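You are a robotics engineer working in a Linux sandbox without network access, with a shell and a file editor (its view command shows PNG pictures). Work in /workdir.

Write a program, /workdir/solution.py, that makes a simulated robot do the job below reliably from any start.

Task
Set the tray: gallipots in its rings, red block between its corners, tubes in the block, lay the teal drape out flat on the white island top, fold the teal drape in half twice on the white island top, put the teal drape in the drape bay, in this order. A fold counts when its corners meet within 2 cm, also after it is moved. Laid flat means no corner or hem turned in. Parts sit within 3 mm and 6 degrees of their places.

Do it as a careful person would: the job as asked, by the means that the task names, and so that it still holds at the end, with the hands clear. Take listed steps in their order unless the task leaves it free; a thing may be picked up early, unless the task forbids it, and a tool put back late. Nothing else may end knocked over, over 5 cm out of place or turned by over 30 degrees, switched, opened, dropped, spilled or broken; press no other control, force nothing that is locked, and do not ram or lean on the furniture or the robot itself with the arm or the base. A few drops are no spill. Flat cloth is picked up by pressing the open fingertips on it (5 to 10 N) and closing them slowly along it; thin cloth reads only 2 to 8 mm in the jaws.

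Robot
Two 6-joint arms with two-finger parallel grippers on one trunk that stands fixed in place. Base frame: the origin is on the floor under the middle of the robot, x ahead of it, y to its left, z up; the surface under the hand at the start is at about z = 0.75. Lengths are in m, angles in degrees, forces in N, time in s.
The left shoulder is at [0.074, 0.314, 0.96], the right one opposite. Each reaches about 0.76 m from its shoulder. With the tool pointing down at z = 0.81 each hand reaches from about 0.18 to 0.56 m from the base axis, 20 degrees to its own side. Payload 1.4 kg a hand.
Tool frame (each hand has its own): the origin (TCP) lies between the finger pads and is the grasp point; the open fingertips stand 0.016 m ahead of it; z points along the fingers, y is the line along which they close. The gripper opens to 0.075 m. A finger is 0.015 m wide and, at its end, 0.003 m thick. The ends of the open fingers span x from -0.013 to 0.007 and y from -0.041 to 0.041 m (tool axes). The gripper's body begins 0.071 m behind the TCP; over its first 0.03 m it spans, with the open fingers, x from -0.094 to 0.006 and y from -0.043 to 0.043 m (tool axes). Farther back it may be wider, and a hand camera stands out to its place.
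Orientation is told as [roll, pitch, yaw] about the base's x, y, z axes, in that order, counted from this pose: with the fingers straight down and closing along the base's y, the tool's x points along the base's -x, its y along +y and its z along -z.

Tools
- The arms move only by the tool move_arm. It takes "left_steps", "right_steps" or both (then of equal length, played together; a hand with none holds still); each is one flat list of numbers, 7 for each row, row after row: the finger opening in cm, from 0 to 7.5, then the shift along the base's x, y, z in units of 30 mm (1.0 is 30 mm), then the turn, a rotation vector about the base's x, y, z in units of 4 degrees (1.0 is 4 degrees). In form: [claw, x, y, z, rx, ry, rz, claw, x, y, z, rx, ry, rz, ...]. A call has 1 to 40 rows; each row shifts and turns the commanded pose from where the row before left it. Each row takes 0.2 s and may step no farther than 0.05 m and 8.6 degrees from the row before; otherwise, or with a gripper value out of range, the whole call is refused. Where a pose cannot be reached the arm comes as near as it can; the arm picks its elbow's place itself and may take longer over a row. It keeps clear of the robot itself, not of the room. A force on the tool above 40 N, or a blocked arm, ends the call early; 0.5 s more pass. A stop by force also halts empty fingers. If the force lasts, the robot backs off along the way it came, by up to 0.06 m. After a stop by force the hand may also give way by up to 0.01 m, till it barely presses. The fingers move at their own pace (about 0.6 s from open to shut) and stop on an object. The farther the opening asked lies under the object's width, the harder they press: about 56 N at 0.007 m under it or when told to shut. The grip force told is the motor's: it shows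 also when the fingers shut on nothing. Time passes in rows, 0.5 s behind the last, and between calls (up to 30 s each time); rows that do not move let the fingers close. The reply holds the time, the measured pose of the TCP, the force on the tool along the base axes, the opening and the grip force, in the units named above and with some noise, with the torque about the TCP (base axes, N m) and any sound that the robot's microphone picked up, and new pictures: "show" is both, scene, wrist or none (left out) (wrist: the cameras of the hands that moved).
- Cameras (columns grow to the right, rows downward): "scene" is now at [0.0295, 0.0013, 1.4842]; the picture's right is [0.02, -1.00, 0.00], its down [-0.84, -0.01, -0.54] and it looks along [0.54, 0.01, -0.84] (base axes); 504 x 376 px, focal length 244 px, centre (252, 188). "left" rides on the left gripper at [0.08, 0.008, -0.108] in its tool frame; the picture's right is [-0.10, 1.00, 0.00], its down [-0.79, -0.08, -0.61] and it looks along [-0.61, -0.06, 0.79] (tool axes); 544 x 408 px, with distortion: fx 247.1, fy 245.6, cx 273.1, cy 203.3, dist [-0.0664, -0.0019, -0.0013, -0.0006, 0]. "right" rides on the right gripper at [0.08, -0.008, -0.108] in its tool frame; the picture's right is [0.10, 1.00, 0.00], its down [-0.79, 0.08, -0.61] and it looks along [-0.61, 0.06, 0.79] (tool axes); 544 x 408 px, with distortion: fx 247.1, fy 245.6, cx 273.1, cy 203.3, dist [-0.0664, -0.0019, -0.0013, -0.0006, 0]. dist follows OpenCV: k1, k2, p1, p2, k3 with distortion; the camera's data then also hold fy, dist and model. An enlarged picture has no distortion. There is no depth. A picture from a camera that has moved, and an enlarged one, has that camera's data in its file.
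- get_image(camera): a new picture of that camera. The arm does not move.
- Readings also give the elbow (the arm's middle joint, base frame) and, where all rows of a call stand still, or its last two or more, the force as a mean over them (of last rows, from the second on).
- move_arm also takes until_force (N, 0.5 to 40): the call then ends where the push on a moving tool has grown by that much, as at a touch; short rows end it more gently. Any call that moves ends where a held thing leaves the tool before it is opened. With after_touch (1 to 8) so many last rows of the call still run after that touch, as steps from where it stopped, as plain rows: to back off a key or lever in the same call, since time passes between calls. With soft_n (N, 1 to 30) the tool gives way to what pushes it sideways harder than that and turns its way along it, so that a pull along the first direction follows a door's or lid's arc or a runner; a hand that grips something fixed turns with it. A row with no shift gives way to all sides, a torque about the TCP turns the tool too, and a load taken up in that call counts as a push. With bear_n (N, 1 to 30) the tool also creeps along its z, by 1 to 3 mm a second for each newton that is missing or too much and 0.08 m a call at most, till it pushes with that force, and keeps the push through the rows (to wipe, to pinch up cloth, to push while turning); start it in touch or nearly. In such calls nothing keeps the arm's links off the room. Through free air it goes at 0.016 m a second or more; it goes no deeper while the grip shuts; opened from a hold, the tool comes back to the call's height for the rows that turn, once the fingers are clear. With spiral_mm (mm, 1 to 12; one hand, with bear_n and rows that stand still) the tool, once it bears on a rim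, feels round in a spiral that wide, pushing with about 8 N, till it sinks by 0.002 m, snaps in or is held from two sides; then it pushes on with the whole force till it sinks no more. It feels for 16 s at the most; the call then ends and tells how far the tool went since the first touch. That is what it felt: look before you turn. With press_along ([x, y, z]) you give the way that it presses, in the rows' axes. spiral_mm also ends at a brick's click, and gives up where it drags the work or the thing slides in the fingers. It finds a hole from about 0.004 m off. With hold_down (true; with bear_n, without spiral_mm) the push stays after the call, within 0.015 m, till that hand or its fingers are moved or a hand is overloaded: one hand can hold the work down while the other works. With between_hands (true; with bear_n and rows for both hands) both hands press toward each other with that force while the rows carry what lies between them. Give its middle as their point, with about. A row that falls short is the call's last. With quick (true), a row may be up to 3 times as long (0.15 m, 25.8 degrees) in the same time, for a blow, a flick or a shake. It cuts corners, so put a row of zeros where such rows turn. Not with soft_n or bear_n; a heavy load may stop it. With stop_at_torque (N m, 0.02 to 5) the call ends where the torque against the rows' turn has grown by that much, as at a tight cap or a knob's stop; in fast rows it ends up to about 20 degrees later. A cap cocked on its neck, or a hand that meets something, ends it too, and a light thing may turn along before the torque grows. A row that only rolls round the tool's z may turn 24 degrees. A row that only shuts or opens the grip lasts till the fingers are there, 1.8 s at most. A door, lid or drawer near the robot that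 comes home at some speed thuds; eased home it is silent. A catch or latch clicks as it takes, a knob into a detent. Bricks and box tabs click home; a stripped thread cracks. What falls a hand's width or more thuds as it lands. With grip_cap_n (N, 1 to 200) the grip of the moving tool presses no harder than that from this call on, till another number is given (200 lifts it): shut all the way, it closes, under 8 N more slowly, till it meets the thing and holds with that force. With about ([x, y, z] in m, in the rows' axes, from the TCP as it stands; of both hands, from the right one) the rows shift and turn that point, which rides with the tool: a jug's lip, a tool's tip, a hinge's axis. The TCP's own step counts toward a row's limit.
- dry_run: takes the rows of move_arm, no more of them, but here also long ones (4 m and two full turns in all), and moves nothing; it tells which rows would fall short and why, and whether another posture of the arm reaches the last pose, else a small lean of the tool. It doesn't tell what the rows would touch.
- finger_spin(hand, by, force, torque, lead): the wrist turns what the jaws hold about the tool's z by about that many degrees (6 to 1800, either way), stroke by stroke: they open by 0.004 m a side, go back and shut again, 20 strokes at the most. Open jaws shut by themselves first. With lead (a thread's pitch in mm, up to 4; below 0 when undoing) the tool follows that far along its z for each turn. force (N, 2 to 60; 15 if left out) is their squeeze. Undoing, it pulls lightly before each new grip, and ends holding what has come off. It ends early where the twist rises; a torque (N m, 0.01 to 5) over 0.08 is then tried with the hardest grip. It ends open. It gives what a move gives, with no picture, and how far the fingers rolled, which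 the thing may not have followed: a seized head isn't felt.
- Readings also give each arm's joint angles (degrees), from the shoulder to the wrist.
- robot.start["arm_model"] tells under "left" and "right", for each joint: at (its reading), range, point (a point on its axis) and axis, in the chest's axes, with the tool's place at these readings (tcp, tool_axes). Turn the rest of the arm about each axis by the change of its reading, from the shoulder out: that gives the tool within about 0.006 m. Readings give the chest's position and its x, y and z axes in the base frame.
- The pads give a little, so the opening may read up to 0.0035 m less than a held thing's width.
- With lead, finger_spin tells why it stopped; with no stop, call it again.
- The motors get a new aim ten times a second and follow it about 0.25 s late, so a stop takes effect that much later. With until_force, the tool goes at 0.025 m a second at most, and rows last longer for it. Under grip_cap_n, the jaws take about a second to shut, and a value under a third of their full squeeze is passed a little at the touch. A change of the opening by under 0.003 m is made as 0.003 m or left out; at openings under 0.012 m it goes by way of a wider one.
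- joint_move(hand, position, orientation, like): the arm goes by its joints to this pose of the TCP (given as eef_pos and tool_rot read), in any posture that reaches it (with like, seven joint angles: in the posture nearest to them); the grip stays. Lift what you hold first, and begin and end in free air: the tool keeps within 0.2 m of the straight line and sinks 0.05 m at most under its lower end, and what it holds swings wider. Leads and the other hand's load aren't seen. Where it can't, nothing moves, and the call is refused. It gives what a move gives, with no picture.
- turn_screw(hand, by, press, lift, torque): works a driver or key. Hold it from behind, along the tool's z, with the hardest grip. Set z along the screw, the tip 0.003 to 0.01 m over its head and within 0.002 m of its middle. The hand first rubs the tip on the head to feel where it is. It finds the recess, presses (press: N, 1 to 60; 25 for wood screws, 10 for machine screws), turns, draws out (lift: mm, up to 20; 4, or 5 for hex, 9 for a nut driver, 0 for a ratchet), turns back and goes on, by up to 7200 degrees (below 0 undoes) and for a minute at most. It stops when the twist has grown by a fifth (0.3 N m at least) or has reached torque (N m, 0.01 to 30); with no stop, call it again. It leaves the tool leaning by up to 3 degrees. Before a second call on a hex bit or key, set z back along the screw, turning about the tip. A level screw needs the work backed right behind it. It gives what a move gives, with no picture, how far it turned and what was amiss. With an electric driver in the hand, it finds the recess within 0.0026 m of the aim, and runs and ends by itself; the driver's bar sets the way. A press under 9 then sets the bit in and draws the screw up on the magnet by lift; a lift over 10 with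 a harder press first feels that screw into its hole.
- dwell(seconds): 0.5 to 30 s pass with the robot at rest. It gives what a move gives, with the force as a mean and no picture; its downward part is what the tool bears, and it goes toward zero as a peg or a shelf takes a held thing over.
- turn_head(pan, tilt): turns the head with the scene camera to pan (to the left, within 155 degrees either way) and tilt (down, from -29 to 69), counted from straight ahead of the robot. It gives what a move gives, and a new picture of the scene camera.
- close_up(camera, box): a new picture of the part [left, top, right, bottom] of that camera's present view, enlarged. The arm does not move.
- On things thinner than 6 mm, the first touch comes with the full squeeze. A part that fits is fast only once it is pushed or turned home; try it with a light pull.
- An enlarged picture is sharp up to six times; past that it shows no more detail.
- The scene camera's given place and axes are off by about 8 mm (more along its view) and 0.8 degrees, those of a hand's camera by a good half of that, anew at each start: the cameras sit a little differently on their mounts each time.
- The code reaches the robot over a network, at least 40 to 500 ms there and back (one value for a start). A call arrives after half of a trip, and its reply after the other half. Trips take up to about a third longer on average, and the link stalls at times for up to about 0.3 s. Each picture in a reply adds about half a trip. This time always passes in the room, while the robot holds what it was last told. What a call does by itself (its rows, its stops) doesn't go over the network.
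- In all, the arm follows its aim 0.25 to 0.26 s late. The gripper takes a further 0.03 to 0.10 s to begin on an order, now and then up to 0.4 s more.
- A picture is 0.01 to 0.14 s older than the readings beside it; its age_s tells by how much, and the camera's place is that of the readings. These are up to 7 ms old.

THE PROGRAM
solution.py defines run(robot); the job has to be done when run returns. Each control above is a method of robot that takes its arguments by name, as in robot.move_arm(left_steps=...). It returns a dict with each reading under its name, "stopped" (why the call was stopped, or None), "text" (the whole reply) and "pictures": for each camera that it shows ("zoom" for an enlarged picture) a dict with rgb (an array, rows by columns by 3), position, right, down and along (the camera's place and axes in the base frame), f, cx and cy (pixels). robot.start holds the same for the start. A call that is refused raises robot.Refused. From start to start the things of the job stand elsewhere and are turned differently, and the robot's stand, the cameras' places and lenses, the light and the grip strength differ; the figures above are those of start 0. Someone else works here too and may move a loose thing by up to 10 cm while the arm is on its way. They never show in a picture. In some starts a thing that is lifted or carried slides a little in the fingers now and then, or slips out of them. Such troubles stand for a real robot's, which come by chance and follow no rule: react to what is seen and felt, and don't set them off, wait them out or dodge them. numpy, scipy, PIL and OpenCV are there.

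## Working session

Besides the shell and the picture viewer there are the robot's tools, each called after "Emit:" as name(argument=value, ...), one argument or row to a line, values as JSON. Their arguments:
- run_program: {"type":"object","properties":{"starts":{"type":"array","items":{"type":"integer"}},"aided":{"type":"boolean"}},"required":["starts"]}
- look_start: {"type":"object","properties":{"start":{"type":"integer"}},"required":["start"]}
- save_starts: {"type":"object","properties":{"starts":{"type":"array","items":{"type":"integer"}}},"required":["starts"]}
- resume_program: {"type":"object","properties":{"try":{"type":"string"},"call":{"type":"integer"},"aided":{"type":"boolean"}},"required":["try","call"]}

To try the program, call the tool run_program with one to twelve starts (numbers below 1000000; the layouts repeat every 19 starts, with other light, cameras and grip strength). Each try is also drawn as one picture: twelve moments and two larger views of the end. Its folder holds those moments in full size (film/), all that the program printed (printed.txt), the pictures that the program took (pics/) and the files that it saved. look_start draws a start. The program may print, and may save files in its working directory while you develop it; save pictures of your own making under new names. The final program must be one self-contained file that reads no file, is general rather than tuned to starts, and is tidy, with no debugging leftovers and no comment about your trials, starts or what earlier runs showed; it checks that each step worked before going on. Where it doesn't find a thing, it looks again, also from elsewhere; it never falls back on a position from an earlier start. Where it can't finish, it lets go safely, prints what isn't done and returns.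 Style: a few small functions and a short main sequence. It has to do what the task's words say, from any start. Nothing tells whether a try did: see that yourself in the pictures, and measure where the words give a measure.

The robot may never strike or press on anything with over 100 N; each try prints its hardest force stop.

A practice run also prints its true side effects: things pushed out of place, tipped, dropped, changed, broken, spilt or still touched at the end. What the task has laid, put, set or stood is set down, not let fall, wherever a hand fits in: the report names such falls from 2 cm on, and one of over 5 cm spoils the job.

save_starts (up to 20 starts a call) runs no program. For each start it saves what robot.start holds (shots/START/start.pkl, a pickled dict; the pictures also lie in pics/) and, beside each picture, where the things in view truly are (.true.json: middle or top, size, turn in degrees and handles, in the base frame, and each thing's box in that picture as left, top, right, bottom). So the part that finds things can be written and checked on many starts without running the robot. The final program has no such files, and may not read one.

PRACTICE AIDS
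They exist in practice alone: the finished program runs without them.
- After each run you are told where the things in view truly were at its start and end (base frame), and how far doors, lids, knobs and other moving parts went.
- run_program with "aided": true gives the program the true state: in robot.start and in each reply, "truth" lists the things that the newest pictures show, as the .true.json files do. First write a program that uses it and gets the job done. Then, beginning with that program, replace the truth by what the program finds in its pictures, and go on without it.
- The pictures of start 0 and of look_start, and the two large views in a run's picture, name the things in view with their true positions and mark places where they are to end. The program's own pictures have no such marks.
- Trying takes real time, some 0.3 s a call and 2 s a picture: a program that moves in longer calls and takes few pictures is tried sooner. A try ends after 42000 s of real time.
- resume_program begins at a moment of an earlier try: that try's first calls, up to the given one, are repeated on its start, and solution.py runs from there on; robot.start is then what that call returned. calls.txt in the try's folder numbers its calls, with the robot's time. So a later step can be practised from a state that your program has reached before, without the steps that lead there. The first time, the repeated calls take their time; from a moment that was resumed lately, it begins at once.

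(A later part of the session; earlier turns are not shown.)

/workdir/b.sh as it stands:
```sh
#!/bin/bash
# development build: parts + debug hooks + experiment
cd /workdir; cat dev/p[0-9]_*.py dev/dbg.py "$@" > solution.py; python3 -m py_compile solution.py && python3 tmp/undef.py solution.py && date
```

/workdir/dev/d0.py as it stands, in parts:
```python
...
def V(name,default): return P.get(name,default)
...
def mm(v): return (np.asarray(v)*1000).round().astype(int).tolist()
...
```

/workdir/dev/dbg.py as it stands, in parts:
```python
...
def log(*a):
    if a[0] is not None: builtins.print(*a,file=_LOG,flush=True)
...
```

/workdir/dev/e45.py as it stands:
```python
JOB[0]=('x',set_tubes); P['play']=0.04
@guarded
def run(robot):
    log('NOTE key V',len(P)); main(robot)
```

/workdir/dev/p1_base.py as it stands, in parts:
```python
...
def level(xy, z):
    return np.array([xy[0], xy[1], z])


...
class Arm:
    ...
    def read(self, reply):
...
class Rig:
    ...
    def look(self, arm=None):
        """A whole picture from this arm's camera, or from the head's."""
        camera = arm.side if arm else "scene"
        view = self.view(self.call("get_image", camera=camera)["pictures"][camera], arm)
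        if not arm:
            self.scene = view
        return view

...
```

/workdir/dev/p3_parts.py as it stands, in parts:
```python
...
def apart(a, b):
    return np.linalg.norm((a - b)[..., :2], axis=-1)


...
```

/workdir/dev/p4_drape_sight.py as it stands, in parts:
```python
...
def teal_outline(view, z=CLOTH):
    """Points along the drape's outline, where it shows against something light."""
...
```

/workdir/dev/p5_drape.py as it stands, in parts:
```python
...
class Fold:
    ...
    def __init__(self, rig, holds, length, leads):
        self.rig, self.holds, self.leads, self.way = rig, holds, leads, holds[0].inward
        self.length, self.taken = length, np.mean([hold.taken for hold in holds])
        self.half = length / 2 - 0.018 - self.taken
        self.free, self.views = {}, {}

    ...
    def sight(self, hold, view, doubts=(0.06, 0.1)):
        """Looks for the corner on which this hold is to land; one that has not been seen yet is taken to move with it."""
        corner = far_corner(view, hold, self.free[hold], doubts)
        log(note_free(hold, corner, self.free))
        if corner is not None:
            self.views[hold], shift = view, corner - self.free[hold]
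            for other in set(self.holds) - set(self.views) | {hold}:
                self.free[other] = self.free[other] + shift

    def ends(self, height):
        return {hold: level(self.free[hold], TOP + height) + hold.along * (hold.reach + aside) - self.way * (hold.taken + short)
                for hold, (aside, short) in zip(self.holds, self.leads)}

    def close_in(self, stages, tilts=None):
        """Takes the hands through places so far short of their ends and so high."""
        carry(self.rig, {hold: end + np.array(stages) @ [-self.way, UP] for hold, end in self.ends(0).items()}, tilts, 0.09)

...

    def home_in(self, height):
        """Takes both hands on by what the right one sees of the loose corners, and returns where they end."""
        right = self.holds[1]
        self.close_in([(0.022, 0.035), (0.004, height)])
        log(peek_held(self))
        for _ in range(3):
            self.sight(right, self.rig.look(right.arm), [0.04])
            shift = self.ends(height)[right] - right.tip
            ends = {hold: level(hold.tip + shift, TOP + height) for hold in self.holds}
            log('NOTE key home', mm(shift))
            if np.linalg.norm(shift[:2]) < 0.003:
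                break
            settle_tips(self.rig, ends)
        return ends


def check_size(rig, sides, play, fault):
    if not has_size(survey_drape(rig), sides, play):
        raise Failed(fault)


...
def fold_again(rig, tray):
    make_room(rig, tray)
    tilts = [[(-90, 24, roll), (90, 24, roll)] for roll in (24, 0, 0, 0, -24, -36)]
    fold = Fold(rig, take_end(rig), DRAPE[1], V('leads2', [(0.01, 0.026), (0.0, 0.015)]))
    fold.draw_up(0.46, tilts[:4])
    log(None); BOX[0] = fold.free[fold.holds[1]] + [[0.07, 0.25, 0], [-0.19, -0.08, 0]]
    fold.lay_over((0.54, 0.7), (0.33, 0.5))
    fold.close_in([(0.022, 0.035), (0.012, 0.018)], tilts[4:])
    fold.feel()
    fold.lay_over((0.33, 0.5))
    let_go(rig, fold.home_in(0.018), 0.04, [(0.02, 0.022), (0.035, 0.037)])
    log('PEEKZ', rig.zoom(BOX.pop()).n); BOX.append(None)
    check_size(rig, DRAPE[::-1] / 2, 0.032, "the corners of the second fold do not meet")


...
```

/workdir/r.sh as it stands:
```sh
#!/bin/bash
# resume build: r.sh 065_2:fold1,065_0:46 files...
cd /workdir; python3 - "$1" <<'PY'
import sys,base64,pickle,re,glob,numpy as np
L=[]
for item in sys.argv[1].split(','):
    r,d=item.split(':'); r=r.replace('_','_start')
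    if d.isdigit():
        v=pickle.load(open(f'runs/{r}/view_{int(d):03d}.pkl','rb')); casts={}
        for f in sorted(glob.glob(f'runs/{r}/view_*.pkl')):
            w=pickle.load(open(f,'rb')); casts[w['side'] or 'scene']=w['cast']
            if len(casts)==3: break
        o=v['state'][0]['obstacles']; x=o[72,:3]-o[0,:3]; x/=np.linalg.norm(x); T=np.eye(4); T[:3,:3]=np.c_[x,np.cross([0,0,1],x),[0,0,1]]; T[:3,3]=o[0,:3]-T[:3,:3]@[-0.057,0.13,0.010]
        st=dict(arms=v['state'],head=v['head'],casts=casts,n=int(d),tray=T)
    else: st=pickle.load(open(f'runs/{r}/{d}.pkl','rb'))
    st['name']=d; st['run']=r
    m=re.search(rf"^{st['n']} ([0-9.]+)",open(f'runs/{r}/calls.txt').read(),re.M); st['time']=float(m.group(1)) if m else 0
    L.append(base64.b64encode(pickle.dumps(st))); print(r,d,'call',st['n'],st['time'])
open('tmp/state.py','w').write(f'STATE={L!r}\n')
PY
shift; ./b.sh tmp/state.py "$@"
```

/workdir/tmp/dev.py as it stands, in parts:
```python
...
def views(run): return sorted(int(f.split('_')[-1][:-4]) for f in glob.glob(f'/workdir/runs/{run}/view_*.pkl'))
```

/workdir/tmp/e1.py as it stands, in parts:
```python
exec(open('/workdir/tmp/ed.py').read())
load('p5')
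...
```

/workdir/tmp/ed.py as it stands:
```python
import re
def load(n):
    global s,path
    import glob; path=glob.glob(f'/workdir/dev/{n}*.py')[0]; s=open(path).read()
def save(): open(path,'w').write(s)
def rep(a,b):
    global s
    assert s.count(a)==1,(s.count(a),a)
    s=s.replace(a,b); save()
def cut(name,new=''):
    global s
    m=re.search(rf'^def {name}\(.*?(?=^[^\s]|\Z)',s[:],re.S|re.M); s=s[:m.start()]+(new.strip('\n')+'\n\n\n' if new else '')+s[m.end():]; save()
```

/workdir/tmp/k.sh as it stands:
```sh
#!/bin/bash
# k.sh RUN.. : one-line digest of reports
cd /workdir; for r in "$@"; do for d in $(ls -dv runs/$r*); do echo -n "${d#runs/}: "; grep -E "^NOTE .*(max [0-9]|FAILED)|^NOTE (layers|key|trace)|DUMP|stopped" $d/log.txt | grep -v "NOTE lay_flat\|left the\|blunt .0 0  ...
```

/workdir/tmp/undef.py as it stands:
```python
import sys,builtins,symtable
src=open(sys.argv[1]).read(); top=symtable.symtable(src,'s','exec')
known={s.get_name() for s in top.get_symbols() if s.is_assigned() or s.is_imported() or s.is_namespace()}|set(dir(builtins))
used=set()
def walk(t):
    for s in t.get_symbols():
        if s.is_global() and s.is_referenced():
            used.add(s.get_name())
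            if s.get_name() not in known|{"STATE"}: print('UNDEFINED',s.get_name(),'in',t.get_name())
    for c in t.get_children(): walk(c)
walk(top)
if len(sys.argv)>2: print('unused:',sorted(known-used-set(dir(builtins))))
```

```bash
cd /workdir && python3 tmp/t59.py 138; cat tmp/kk.sh; tmp/kk.sh 138 | cut -c1-420
```

```text
138_116 oy [22. 35. 41. 36.] my [-10.  10.   9.   3.   5.] my-oy [-31. -25. -32. -33. -31.] drift [ 1.  1. -1.] [-1. -0.  6.] b [ 3. -7.] ox [-70. -74. -29. -23.] mx [-16.   9.] fl 18 38
138_119 oy [18. 26. 26.  8.] my [ -2.  -1. -13. -25. -21.] my-oy [-20. -27. -39. -33. -30.] drift [-8.  0. -8.] [11.  0. 12.] b [6. 1.] ox [-71. -76. -35. -25.] mx [-21.   5.] fl 14 27
138_120 oy [15. 34. 33. 26.] my [-6.  4. -1. -3.  1.] my-oy [-21. -30. -33. -29. -24.] drift [2. 0. 3.] [5. 0. 3.] b [ 4. -6.] ox [-64. -67. -24. -24.] mx [-14.   7.] fl 12 25
138_122 oy [20. 29. 36. 28.] my [-6.  1.  1.  2. -1.] my-oy [-26. -28. -35. -27. -29.] drift [ 0. -0.  0.] [ 0. -1.  3.] b [ 3. -5.] ox [-71. -66. -34. -26.] mx [-17.   7.] fl 15 29
138_124 oy [22. 23. 43. 28.] my [-7. -0.  3. -3. -0.] my-oy [-29. -23. -40. -31. -28.] drift [ 7.  0. -2.] [3. 0. 7.] b [ 3. -7.] ox [-66. -78. -26. -31.] mx [-14.   8.] fl 22 29
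138_143 oy [34. 24. 28. 25.] my [ 9.  9.  9.  8. -1.] my-oy [-25. -15. -19. -17. -26.] drift [-7. -1. -6.] [-8.  0.  9.] b [5. 0.] ox [-64. -68. -28. -24.] mx [-6. 15.] fl 10 20
138_144 oy [30. 33. 48. 32.] my [-1.  0.  2. -2.  3.] my-oy [-31. -33. -45. -34. -29.] drift [ 8. -0. -8.] [10. -1. -4.] b [  2. -15.] ox [-74. -79. -30. -26.] mx [-16.   9.] fl 22 39
138_148 oy [43. 44. 20. 14.] my [ 21.  17.  -2. -11. -14.] my-oy [-22. -26. -22. -25. -28.] drift [ 1.  0. -1.] [-2.  0.  7.] b [5. 3.] ox [-64. -66. -30. -25.] mx [-15.   7.] fl 11 19
138_149 oy [16. 19. 27. 15.] my [-16. -12.  -9. -23. -22.] my-oy [-32. -31. -36. -38. -37.] drift [-1.  0. -6.] [1. 0. 8.] b [ 6. -5.] ox [-70. -67. -27. -23.] mx [-15.   9.] fl 22 23
138_98 oy [18. 23. 14. 10.] my [ -1.   2. -13. -16. -17.] my-oy [-18. -21. -27. -26. -27.] drift [-9.  1.  1.] [ 4. 11. 32.] b [-2.  0.] ox [-79. -83. -41. -40.] mx [-36.  -8.] fl 10 25
[-35.9 -38.4 -28.9 -32.4  33.5  29.9  15.6  27.5  -4. ] [10.1  6.8  3.2  5.5  2.9  3.2  4.7  6.5  5.1]
[[ 0.4 -0.8 -0.6  0.2  0.3  0.3  1.   0.6 -0.8]
 [ 0.4 -0.3 -0.2  0.3  0.1  0.2  0.6  1.  -0.8]
 [-0.6  0.4  0.2 -0.5 -0.3 -0.3 -0.8 -0.8  1. ]]
#!/bin/bash
/workdir/tmp/k.sh "$@" | sed -E 's/trace [rl] \([0-9 ]*\) \[[-0-9 ]*\];//g; s/obstacle [lr] [-0-9. ]*;//g; s/hang [^;]*;//g; s/;[tg] \[[^;]*//g; s/trace in ([^;]*) \([0-9 ]*\)/\1/g; s/traced //g; s/ lean [0-9]*//g; s/gather l/G/g; s/0\.00//g; s/_start/_/'
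138_98: V 1;@25;@66;fold_once [-20 3 23,7 17 12] max 30;@101;turned [5 19 21,15 -8 12] max 28;@113;G 32 [ 9. 16.];[159 55 26];hem -10;r 24;[158 37 42];hem 17;l 24;flare -1;home [12 -2 0];home [12 1 0];home [15 1 2];fold_again [9 8 2,-9 -17 -1,-7 -17 1] max 30;@232;p [9 8 2,-9 -16 -1,-10 -17 0] max 31;s [9 8 2,-9 -16 -1,-11 -18 0] max 32;G 72 [10. 21.];h [10 9 1,-9 -17 -1,-12 -18 0] max 34;c [13 8 1,-14 -12 -1,-18 -14
138_110: V 1;@21;@59;fold_once [-13 2 22,7 12 15] max 25;@96;turned [3 9 22,11 -7 15] max 23;@108;G 29 [12. 12.];[156 48 26];hem -1;r 25;[149 42 42];hem 4;l 25;flare 12;home [4 -5 -1];home [-2 -1 -2];fold_again [4 -4 2,11 -2 2,-55 15 10] max 68;@224;p [4 -4 2,7 0 2,-64 17 10] max 73;s [4 -4 2,7 0 2,-64 16 10] max 73;G 25 [12. 14.];h [5 -5 2,8 0 2,-65 20 11] max 76;c [6 -2 2,9 4 2,-68 23 11] max 79;bay [-111 -111,107 
138_116: V 1;@21;@68;fold_once [-1 4 16,10 13 15] max 22;@102;turned [5 -1 16,12 -11 15] max 22;@114;draw 12;G 24 [ 8. 14.];[163 41 26];hem -1;r 24;[141 44 42];hem 12;l 24;flare 18;home [6 -5 -2];home [1 -3 2];home [2 0 0];fold_again [7 -4 2,11 1 2,8 8 5] max 12;@238;p [7 -5 2,9 1 2,1 6 7] max 13;s [7 -5 2,9 1 2,1 6 7] max 13;G 31 [16. 15.];h [7 -4 2,9 1 2,0 5 7] max 12;c [8 -1 2,11 4 2,-1 7 7] max 13;bay [-94 -93,99
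138_119: V 1;@21;@56;fold_once [-6 5 19,9 14 16] max 23;@90;turned [6 5 19,12 -10 16] max 22;@102;G 3 [ 9. 11.];[161 49 26];hem -19;r 24;[145 39 42];hem 12;clearance 0.028;l 24;flare -5;home [11 -16 2];home [8 -5 1];home [6 -2 1];fold_again [8 -4 2,7 -21 0,1 -22 2] max 22;@215;p [7 -3 2,2 -20 0,-6 -21 2] max 22;s [8 -3 2,2 -20 0,-5 -21 2] max 22;G 27 [16. 14.];h [8 -2 2,3 -19 0,-6 -22 1] max 24;c [7 -1 2,-1 -15 0,-12
138_120: V 1;@21;@50;fold_once [-9 8 14,12 16 14] max 24;@85;turned [9 6 13,15 -13 14] max 24;@97;draw 13;G 22 [14. 15.];[173 36 26];hem -5;missed;[173 38 26];hem -5;r 24;[149 58 42];hem 4;l 24;flare 14;home [1 -1 -5];fold_again [10 4 1,9 -2 1,5 4 6] max 10;@226;p [10 4 2,9 -2 2,-1 1 6] max 12;s [11 5 2,10 -1 1,0 1 6] max 12;G 34 [16. 16.];h [11 5 1,10 -1 2,0 1 6] max 12;c [14 7 2,12 3 2,2 4 5] max 15;bay [-84 -91,10
138_122: V 1;@21;@54;fold_once [-8 -2 19,9 12 11] max 20;@88;turned [0 7 19,12 -9 11] max 20;@100;G 3 [14. 14.];[155 44 26];hem 3;r 25;[144 34 42];hem 17;clearance 0.028;l 23;flare 10;home [8 -9 0];home [4 5 -2];home [0 -1 1];fold_again [1 -6 2,8 -4 2,5 1 4] max 9;@211;p [1 -7 1,7 -6 3,3 -3 5] max 9;s [1 -7 1,7 -6 3,3 -3 5] max 9;G 41 [17. 10.];h [1 -6 1,7 -6 3,1 -3 5] max 9;c [1 -2 2,6 -3 3,-2 0 5] max 8;bay [-92 -9
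138_124: V 1;@21;@52;fold_once [3 8 11,17 18 12] max 27;@87;turned [7 -4 11,16 -19 12] max 27;@99;draw 13;G 29 [13. 14.];[167 52 26];hem -9;r 25;[153 43 42];hem 14;l 25;flare 15;home [5 -9 -2];home [3 -1 -1];fold_again [10 -4 1,9 -4 3,6 3 5] max 10;@213;p [11 -4 1,9 -4 3,0 1 7] max 13;s [10 -4 1,9 -4 3,-1 0 7] max 13;G 32 [11. 14.];h [11 -4 1,9 -4 3,0 0 7] max 13;c [11 -1 1,10 -1 3,-2 3 7] max 14;bay [-89 -92,101 124
138_143: V 1;@21;@52;fold_once [-5 6 15,13 16 10] max 22;@87;turned [7 3 16,14 -14 11] max 22;@99;draw 13;G 28 [12. 16.];[166 42 26];hem -6;r 18;missed;[165 61 26];hem -11;r 25;[154 38 42];hem 16;clearance 0.028;l 23;flare 5;home [6 -5 -1];home [2 -3 0];home [0 -4 2];fold_again [7 -4 1,17 -2 0,12 -2 14] max 18;@239;p [6 -4 1,16 -1 0,11 -3 14] max 18;s [6 -4 1,16 0 0,11 -3 14] max 18;G 3 [16. 15.];h [8 -3 1,18 -1 0,11
138_144: V 1;@21;@54;lip 105;[-59 -26 34,12 15 13] max 72;fold_once [-3 -3 17,12 14 13] max 22;@98;turned [-1 4 17,13 -13 12] max 21;@110;G 26 [9. 9.];[153 38 26];hem -1;r 26;[127 38 42];hem 5;l 22;flare 21;home [4 -13 -2];home [-1 -2 1];fold_again [4 -5 2,10 -5 3,9 10 5] max 16;@219;p [4 -6 2,9 -7 3,7 7 5] max 14;s [4 -5 2,9 -6 3,7 8 5] max 14;G 38 [10. 14.];h [4 -5 2,10 -5 3,7 8 5] max 13;c [4 -3 2,10 -2 3,5 10 5] 
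138_145: V 1;FAILED Failed("the trays marks were not made out") [(run 1933) (get_bearings 684)];
138_148: V 1;@21;@60;fold_once [-15 4 20,11 13 12] max 25;@97;turned [6 12 20,10 -12 11] max 24;@109;G 23 [11. 12.];[171 39 26];hem -1;r 26;[153 55 42];hem 8;l 23;flare -1;home [7 -7 -2];home [4 -5 1];home [3 -2 -1];fold_again [5 -2 1,8 -13 0,3 -16 3] max 16;@229;p [5 -2 1,8 -14 0,2 -16 2] max 16;s [5 -1 1,9 -12 0,3 -15 2] max 15;G 32 [12. 10.];h [5 -2 1,8 -13 0,0 -16 2] max 16;c [5 1 1,9 -10 0,-2 -12 4] max 15;bay [
138_149: V 1;@21;@62;fold_once [-13 7 20,13 19 12] max 25;@97;turned [10 10 20,13 -16 13] max 24;@109;G 33 [12. 13.];[173 56 26];hem -5;r 26;[147 33 42];hem 22;clearance 0.02;clearance 0.025;l 22;flare -1;home [5 -14 -6];home [0 -6 -1];home [1 -4 -1];fold_again [11 2 1,9 -26 0,4 -20 4] max 28;@224;p [11 2 1,9 -27 0,4 -21 4] max 29;s [11 2 1,9 -27 0,4 -21 4] max 29;G 33 [15. 14.];h [12 2 0,9 -27 0,3 -21 4] max 29;c [1
```

```bash
cd /workdir && cat > tmp/e.py <<'E'
exec(open('tmp/ed.py').read())
load('p5')
a=s.index('    def home_in(self, height):'); b=s.index('def check_size')
s=s[:a]+'''    def home_in(self, height):
        """Lands by what the right hand sees of the loose corners, anew from above if it is far off; returns the hands' ends."""
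        right, stages = self.holds[1], [(0.022, 0.035)]
        for tries_left in range(3, -1, -1):
            self.close_in([*stages, (0, height)])
            points = teal_outline(self.rig.look(right.arm))
            points = points[apart(points, self.free[right]) < 0.055]
            if not len(points):
                break
            end = points[(points @ (right.along - self.way / 2)).argmin()] + right.along * 0.0235 - self.way * 0.0275
            shift, off = level(end - self.ends(0)[right], 0), apart(end, right.tip)
            self.free = {hold: corner + shift for hold, corner in self.free.items()}
            log('NOTE key home', mm(end - right.tip)[:2])
            if off < 0.004:
                break
            stages = [*self.half * np.array(V('anew', [(0.7, 0.9), (0.33, 0.5)])), (0.022, 0.035)] if off > 0.008 and tries_left > 1 else []
        return self.ends(height)


'''+s[b:]
save()
rep("[(0.01, 0.026), (0.0, 0.015)]","[(0.015, 0.026), (-0.005, 0.015)]")
rep("self.free, self.views = {}, {}","self.free, self.unseen = {}, set(holds)")
rep('''            self.views[hold], shift = view, corner - self.free[hold]
            for other in set(self.holds) - set(self.views) | {hold}:
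''','''            self.unseen, shift = self.unseen - {hold}, corner - self.free[hold]
            for other in self.unseen | {hold}:
''')
E
python3 tmp/e.py; grep -n "def apart" -A3 dev/p1_base.py; cat dev/e47.py; ./r.sh 138_98:turned dev/d0.py dev/e47.py
```

```text
P['play']=0.04
@guarded
def run(robot):
    rig,tray,name=resumed(robot); chain(rig,tray,*[fold_once,turn_strip,fold_again,stow][['lay_flat','fold_once','turned','fold_again'].index(name):3])
138_start98 turned call 113 216.6
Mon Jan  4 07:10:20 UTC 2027
```

Emit:
resume_program(
  try="138_start98",
  call=113,
  aided=true,
)

```text
start 98: the program ran to its end; ended at 376 s after 110 calls; force stops 0; side effects: none; picture: runs/139_start98/film.png
truly, at the start (base frame, m): steel gallipot middle [0.314, 0.423, 0.765], turned 122.0 degrees; steel gallipot middle [0.399, 0.449, 0.765], turned -63.0 degrees; red tube block middle [0.531, 0.421, 0.764], turned -99.0 degrees; flushing tube middle [0.629, 0.447, 0.794], turned -86.0 degrees; flushing tube middle [0.673, 0.45, 0.794], turned -86.0 degrees; teal drape middle [0.429, -0.178, 0.756], its own corners [[0.363, -0.015, 0.751], [0.259, -0.352, 0.751], [0.479, -0.318, 0.751], [0.58, 0.004, 0.751]], 47% lying open; white island top top [0.525, -0.115, 0.75], turned -90.0 degrees; drape bay top [0.536, 0.23, 0.754], turned -90.0 degrees; transfer tray middle [0.478, 0.23, 0.76], turned -90.0 degrees; island labels drawer middle [0.41, 0.165, 0.617], slid to 0.0 (shut 0.0, open 0.361)
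truly, at the end (base frame, m): steel gallipot middle [0.314, 0.423, 0.765], turned 122.0 degrees; steel gallipot middle [0.399, 0.449, 0.765], turned -63.0 degrees; red tube block middle [0.531, 0.421, 0.764], turned -99.0 degrees; flushing tube middle [0.629, 0.447, 0.794], turned -86.0 degrees; flushing tube middle [0.673, 0.45, 0.794], turned -86.0 degrees; teal drape middle [0.405, -0.185, 0.755], its own corners [[0.5, -0.268, 0.752], [0.501, -0.277, 0.753], [0.501, -0.272, 0.755], [0.493, -0.274, 0.751]], 27% lying open; white island top top [0.525, -0.115, 0.75], turned -90.0 degrees; drape bay top [0.536, 0.23, 0.754], turned -90.0 degrees; yellow carry incubator lid middle [0.379, -0.855, 0.913], turned to -0.0 degrees (shut 0.0, open 95.0); yellow carry incubator middle [0.39, -0.855, 0.838], turned 90.0 degrees; island denuding drawer middle [0.41, -0.445, 0.617], slid to 0.0 (shut 0.0, open 0.361); yellow carry incubator latch middle [0.497, -0.855, 0.933], turned to 0.0 degrees (shut 0.0, open 90.0); transfer tray middle [0.478, 0.23, 0.76], turned -90.0 degrees
truly, parts that move: island labels drawer slides from 0 (shut) to 361 (open) mm: 0 at the start, 0 to 0 on the way, 0 at the end; island denuding drawer slides from 0 (shut) to 361 (open) mm: 0 at the start, 0 to 0 on the way, 0 at the end; island tissue drawer slides from 0 (shut) to 361 (open) mm: 0 at the start, 0 to 0 on the way, 0 at the end; island blocks drawer slides from 0 (shut) to 361 (open) mm: 0 at the start, 0 to 0 on the way, 0 at the end; island fourth cable flap turns from 0 (shut) to 95 (open) degrees: -0 at the start, -0 to -0 on the way, -0 at the end; island third cable flap turns from 0 (shut) to 95 (open) degrees: -0 at the start, -0 to -0 on the way, -0 at the end; yellow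 carry incubator lid turns from 0 (shut) to 95 (open) degrees: -0 at the start, -0 to -0 on the way, -0 at the end; yellow carry incubator latch turns from 0 (shut) to 90 (open) degrees: 0 at the start, 0 to 0 on the way, 0 at the end
```

```bash
cd /workdir && tmp/kk.sh 139; grep -n "apart" dev/p*.py | head -3; grep -n "def apart" -A3 dev/p*.py; tail -40 runs/139_start98/log.txt | cut -c1-250
```

```text
139_98: G 32 [ 8. 15.];[159 53 26];hem -13;r 24;[152 44 42];hem 16;clearance 0.026;l 24;home [9 2];home [0 -1];fold_again [7 6 1,8 -3 2,8 2 4] max 9;@223;
dev/p3_parts.py:128:        poses += [frame(point)] * all(apart(pose[:3, 3], point) > 0.035 for pose in poses)
dev/p3_parts.py:156:def apart(a, b):
dev/p3_parts.py:161:    return min(poses, key=lambda pose: apart(pose[:3, 3], point), default=None)
dev/p3_parts.py:156:def apart(a, b):
dev/p3_parts.py-157-    return np.linalg.norm((a - b)[..., :2], axis=-1)
dev/p3_parts.py-158-
dev/p3_parts.py-159-
#199 move_arm t=339.2 | r n=1 at [ 0.4267 -0.2378  0.7806] err [ 0.9 -0.8  3.1][-0.1  0.3 -1.2  1.3  0.1  0.1] F[-8.8  2.2  3.6] w=0.0024 g=53.0 
#200 move_arm t=341.2 | r n=7 at [ 0.4262 -0.2371  0.7759] err [ 0.3 -0.1 10.4][-0.  -0.6 -1.1  2.3 -0.1 -0.1] F[-1.6 -0.4  7.7] w=0.0024 g=53.1 
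#201 move_arm t=342.0 | r n=1 at [ 0.4237 -0.2344  0.7718] err [-2.   2.8 -6. ][ 0.3  1.7 -1.3  0.9 -0.3  0. ] F[ 0.7 -0.7 -1.1] w=0.0024 g=52.7 
#202 move_arm t=344.0 | r n=7 at [ 0.4289 -0.2385  0.767 ] err [ 3.3 -1.5  1.9][ 0.   0.  -0.9  0.4  0.5 -0.6] F[ 4.9 -0.6  2.5] w=0.0024 g=52.5 
#203 move_arm t=345.0 | r n=2 at [ 0.428  -0.2381  0.7803] err [ 2.3 -1.2 -2.1][-0.1  0.7 -0.9  0.2  0.1 -0.6] F[ 4.4  0.  -2.3] w=0.0024 g=53.2 
#204 move_arm t=346.7 | l n=4 at [ 0.3738 -0.1041  0.8411] err [ 4.2 -0.4  4.9][-0.1 -0.4 -0.4 -0.1  0.5 -0.3] F[ 7.4 -6.1  0.7] w=0.0024 g=53.0 | r n=4 at [ 0.3864 -0.2404  0.8321] err [-0.8 -3.3 -0.1][-0.4  0.2 -0.3  0.7  0.4 -0.6] F[ 4.  -0.4 -1.4
#205 get_image t=None {'camera': 'right'} taken
NOTE free right ([-6, -38], [-35, -19])
#206 get_image t=None {'camera': 'left'} taken
NOTE free left ([4, 0], [-32, 191])
#207 close_up t=None {'camera': 'scene', 'box': [258, 162, 342, 224]}
PEEKG 207
#208 move_arm t=349.6 | l n=6 at [ 0.4151 -0.1026  0.7816] err [-3.4 -0.9 -1.2][ 0.2  0.2 -0.2  0.5 -0.5  0.3] F[-3.3  2.1  0.8] w=0.0024 g=52.6 | r n=6 at [ 0.4347 -0.2665  0.785 ] err [4.4 2.9 4.8][ 0.1 -1.   0.3 -0.7 -0.8 -0.3] F[-8.4  0.4  1.2] w
#209 get_image t=None {'camera': 'right'} taken
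NOTE key home [9, 2]
#210 move_arm t=355.1 | l n=21 at [ 0.4331 -0.096   0.7845] err [-0.6 -0.4  2.7][ 0.   0.1 -0.9  1.  -0.1  0.1] F[ 0.3 -1.   1.1] w=0.0024 g=53.4 | r n=21 at [ 0.4482 -0.2608  0.7841] err [4.  2.3 3.1][-0.  -0.6  0.1 -0.6 -0.8 -0.4] F[-7.4  0.3  1.1]
#211 get_image t=None {'camera': 'right'} taken
NOTE key home [0, -1]
#212 move_arm t=356.2 | l n=1 at [ 0.4358 -0.0958  0.784 ] err [-1.9 -1.8  2.2][ 0.2 -0.4  0.3 -0.1 -0.1  0.1] F[-6.6  4.8  0.1] w=0.0024 g=52.9 | r n=1 at [ 0.4498 -0.2606  0.7832] err [1.5 1.1 1.9][-0.  -0.1 -0.3  0.2 -0.5 -0.2] F[-7.9  0.3 -0.2] w
#213 move_arm t=357.2 | l n=1 at [ 0.4378 -0.0949  0.7833] err [ 0.2 -0.8  1.5][ 0.1 -0.1 -0.2  0.2  0.1 -0.2] F[-7.8  6.5  0.7] w=0.0024 g=52.9 | r n=1 at [ 0.4506 -0.2603  0.7817] err [2.5 1.4 0.5][ 0.1  0.1 -0.4 -0.1 -0.3 -0.2] F[-1.1  0.9  0.6] w
#214 get_image t=None {'camera': 'scene'} taken
DRAPE [[497, -259, 770], [476, -281, 797], [478, -274, 807], [493, -274, 752]] {'top_z': 0.814, 'lies_open': 0.25}
#215 close_up t=None {'camera': 'scene', 'box': [235, 167, 326, 235]}
PEEKM 215
#216 get_image t=None {'camera': 'right'} taken
PEEKR 216
NOTE release [([437, -103, 769], 'took', [14, 23], 'z', [-0.07, -0.5, -0.86], 'y', [0.99, 0.03, -0.1]), ([445, -254, 768], 'took', [14, 23], 'z', [-0.38, 0.4, -0.84], 'y', [-0.92, -0.03, 0.4])]
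#217 move_arm t=359.1 | l n=2 at [ 0.438  -0.0928  0.7823] err [0.5 1.2 0.5][ 0.  -0.1 -0.1  0.4  0.4 -0.4] F[-4.3  2.9  0. ] w=0.0404 g=0.2 | r n=2 at [ 0.4505 -0.2621  0.7795] err [ 2.4 -0.4 -1.6][-0.   0.1 -0.  -0.6  0.1 -0.2] F[-3.7 -0.4  0.6] w=
#218 move_arm t=362.4 | l n=10 at [ 0.4626 -0.0933  0.8515] err [-0.9  0.  -2.8][ 0.1 -0.   0.6 -0.6  0.1  0.5] F[-0.5  0.2 -2.1] w=0.0404 g=0.1 | r n=10 at [ 0.4813 -0.2635  0.8528] err [ 3.7 -0.7 -0.6][-0.1  0.8 -1.4  0.4 -0.1 -0.6] F[ 1.1  0.4 -1.
#219 move_arm t=368.2 | r n=26 at [ 0.1772 -0.5314  0.943 ] err [ 7.7 -1.1  3.6][ 2.  -0.5 -0.3 -0.7  1.4  1. ] F[ 1.4 -2.8  0.5] w=0.0396 g=0.0 
#220 move_arm t=374.3 | l n=27 at [0.1686 0.5307 0.9404] err [-1.5  0.7  0.4][-0.4  0.1 -0.2  0.3 -0.2 -0.3] F[2.3 4.3 0.7] w=0.0404 g=0.0 
#221 close_up t=None {'camera': 'scene', 'box': [235, 167, 326, 235]}
PEEKZ 221
#222 turn_head t=375.5 {'pan': -6, 'tilt': 58}
#223 close_up t=None {'camera': 'scene', 'box': [244, 172, 328, 234]}
NOTE size [ 4. -5. -6.  7.] 15
PEEK 223
DRAPE [[500, -268, 752], [501, -277, 753], [501, -272, 755], [493, -274, 751]] {'top_z': 0.78, 'lies_open': 0.27}
NOTE fold_again [[7, 6, 1], [8, -3, 2], [8, 2, 4]] max 9
DUMP fold_again at call 223
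```

```bash
cd /workdir && ./b.sh dev/d0.py dev/e45.py
```

```text
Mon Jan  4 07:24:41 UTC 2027
```

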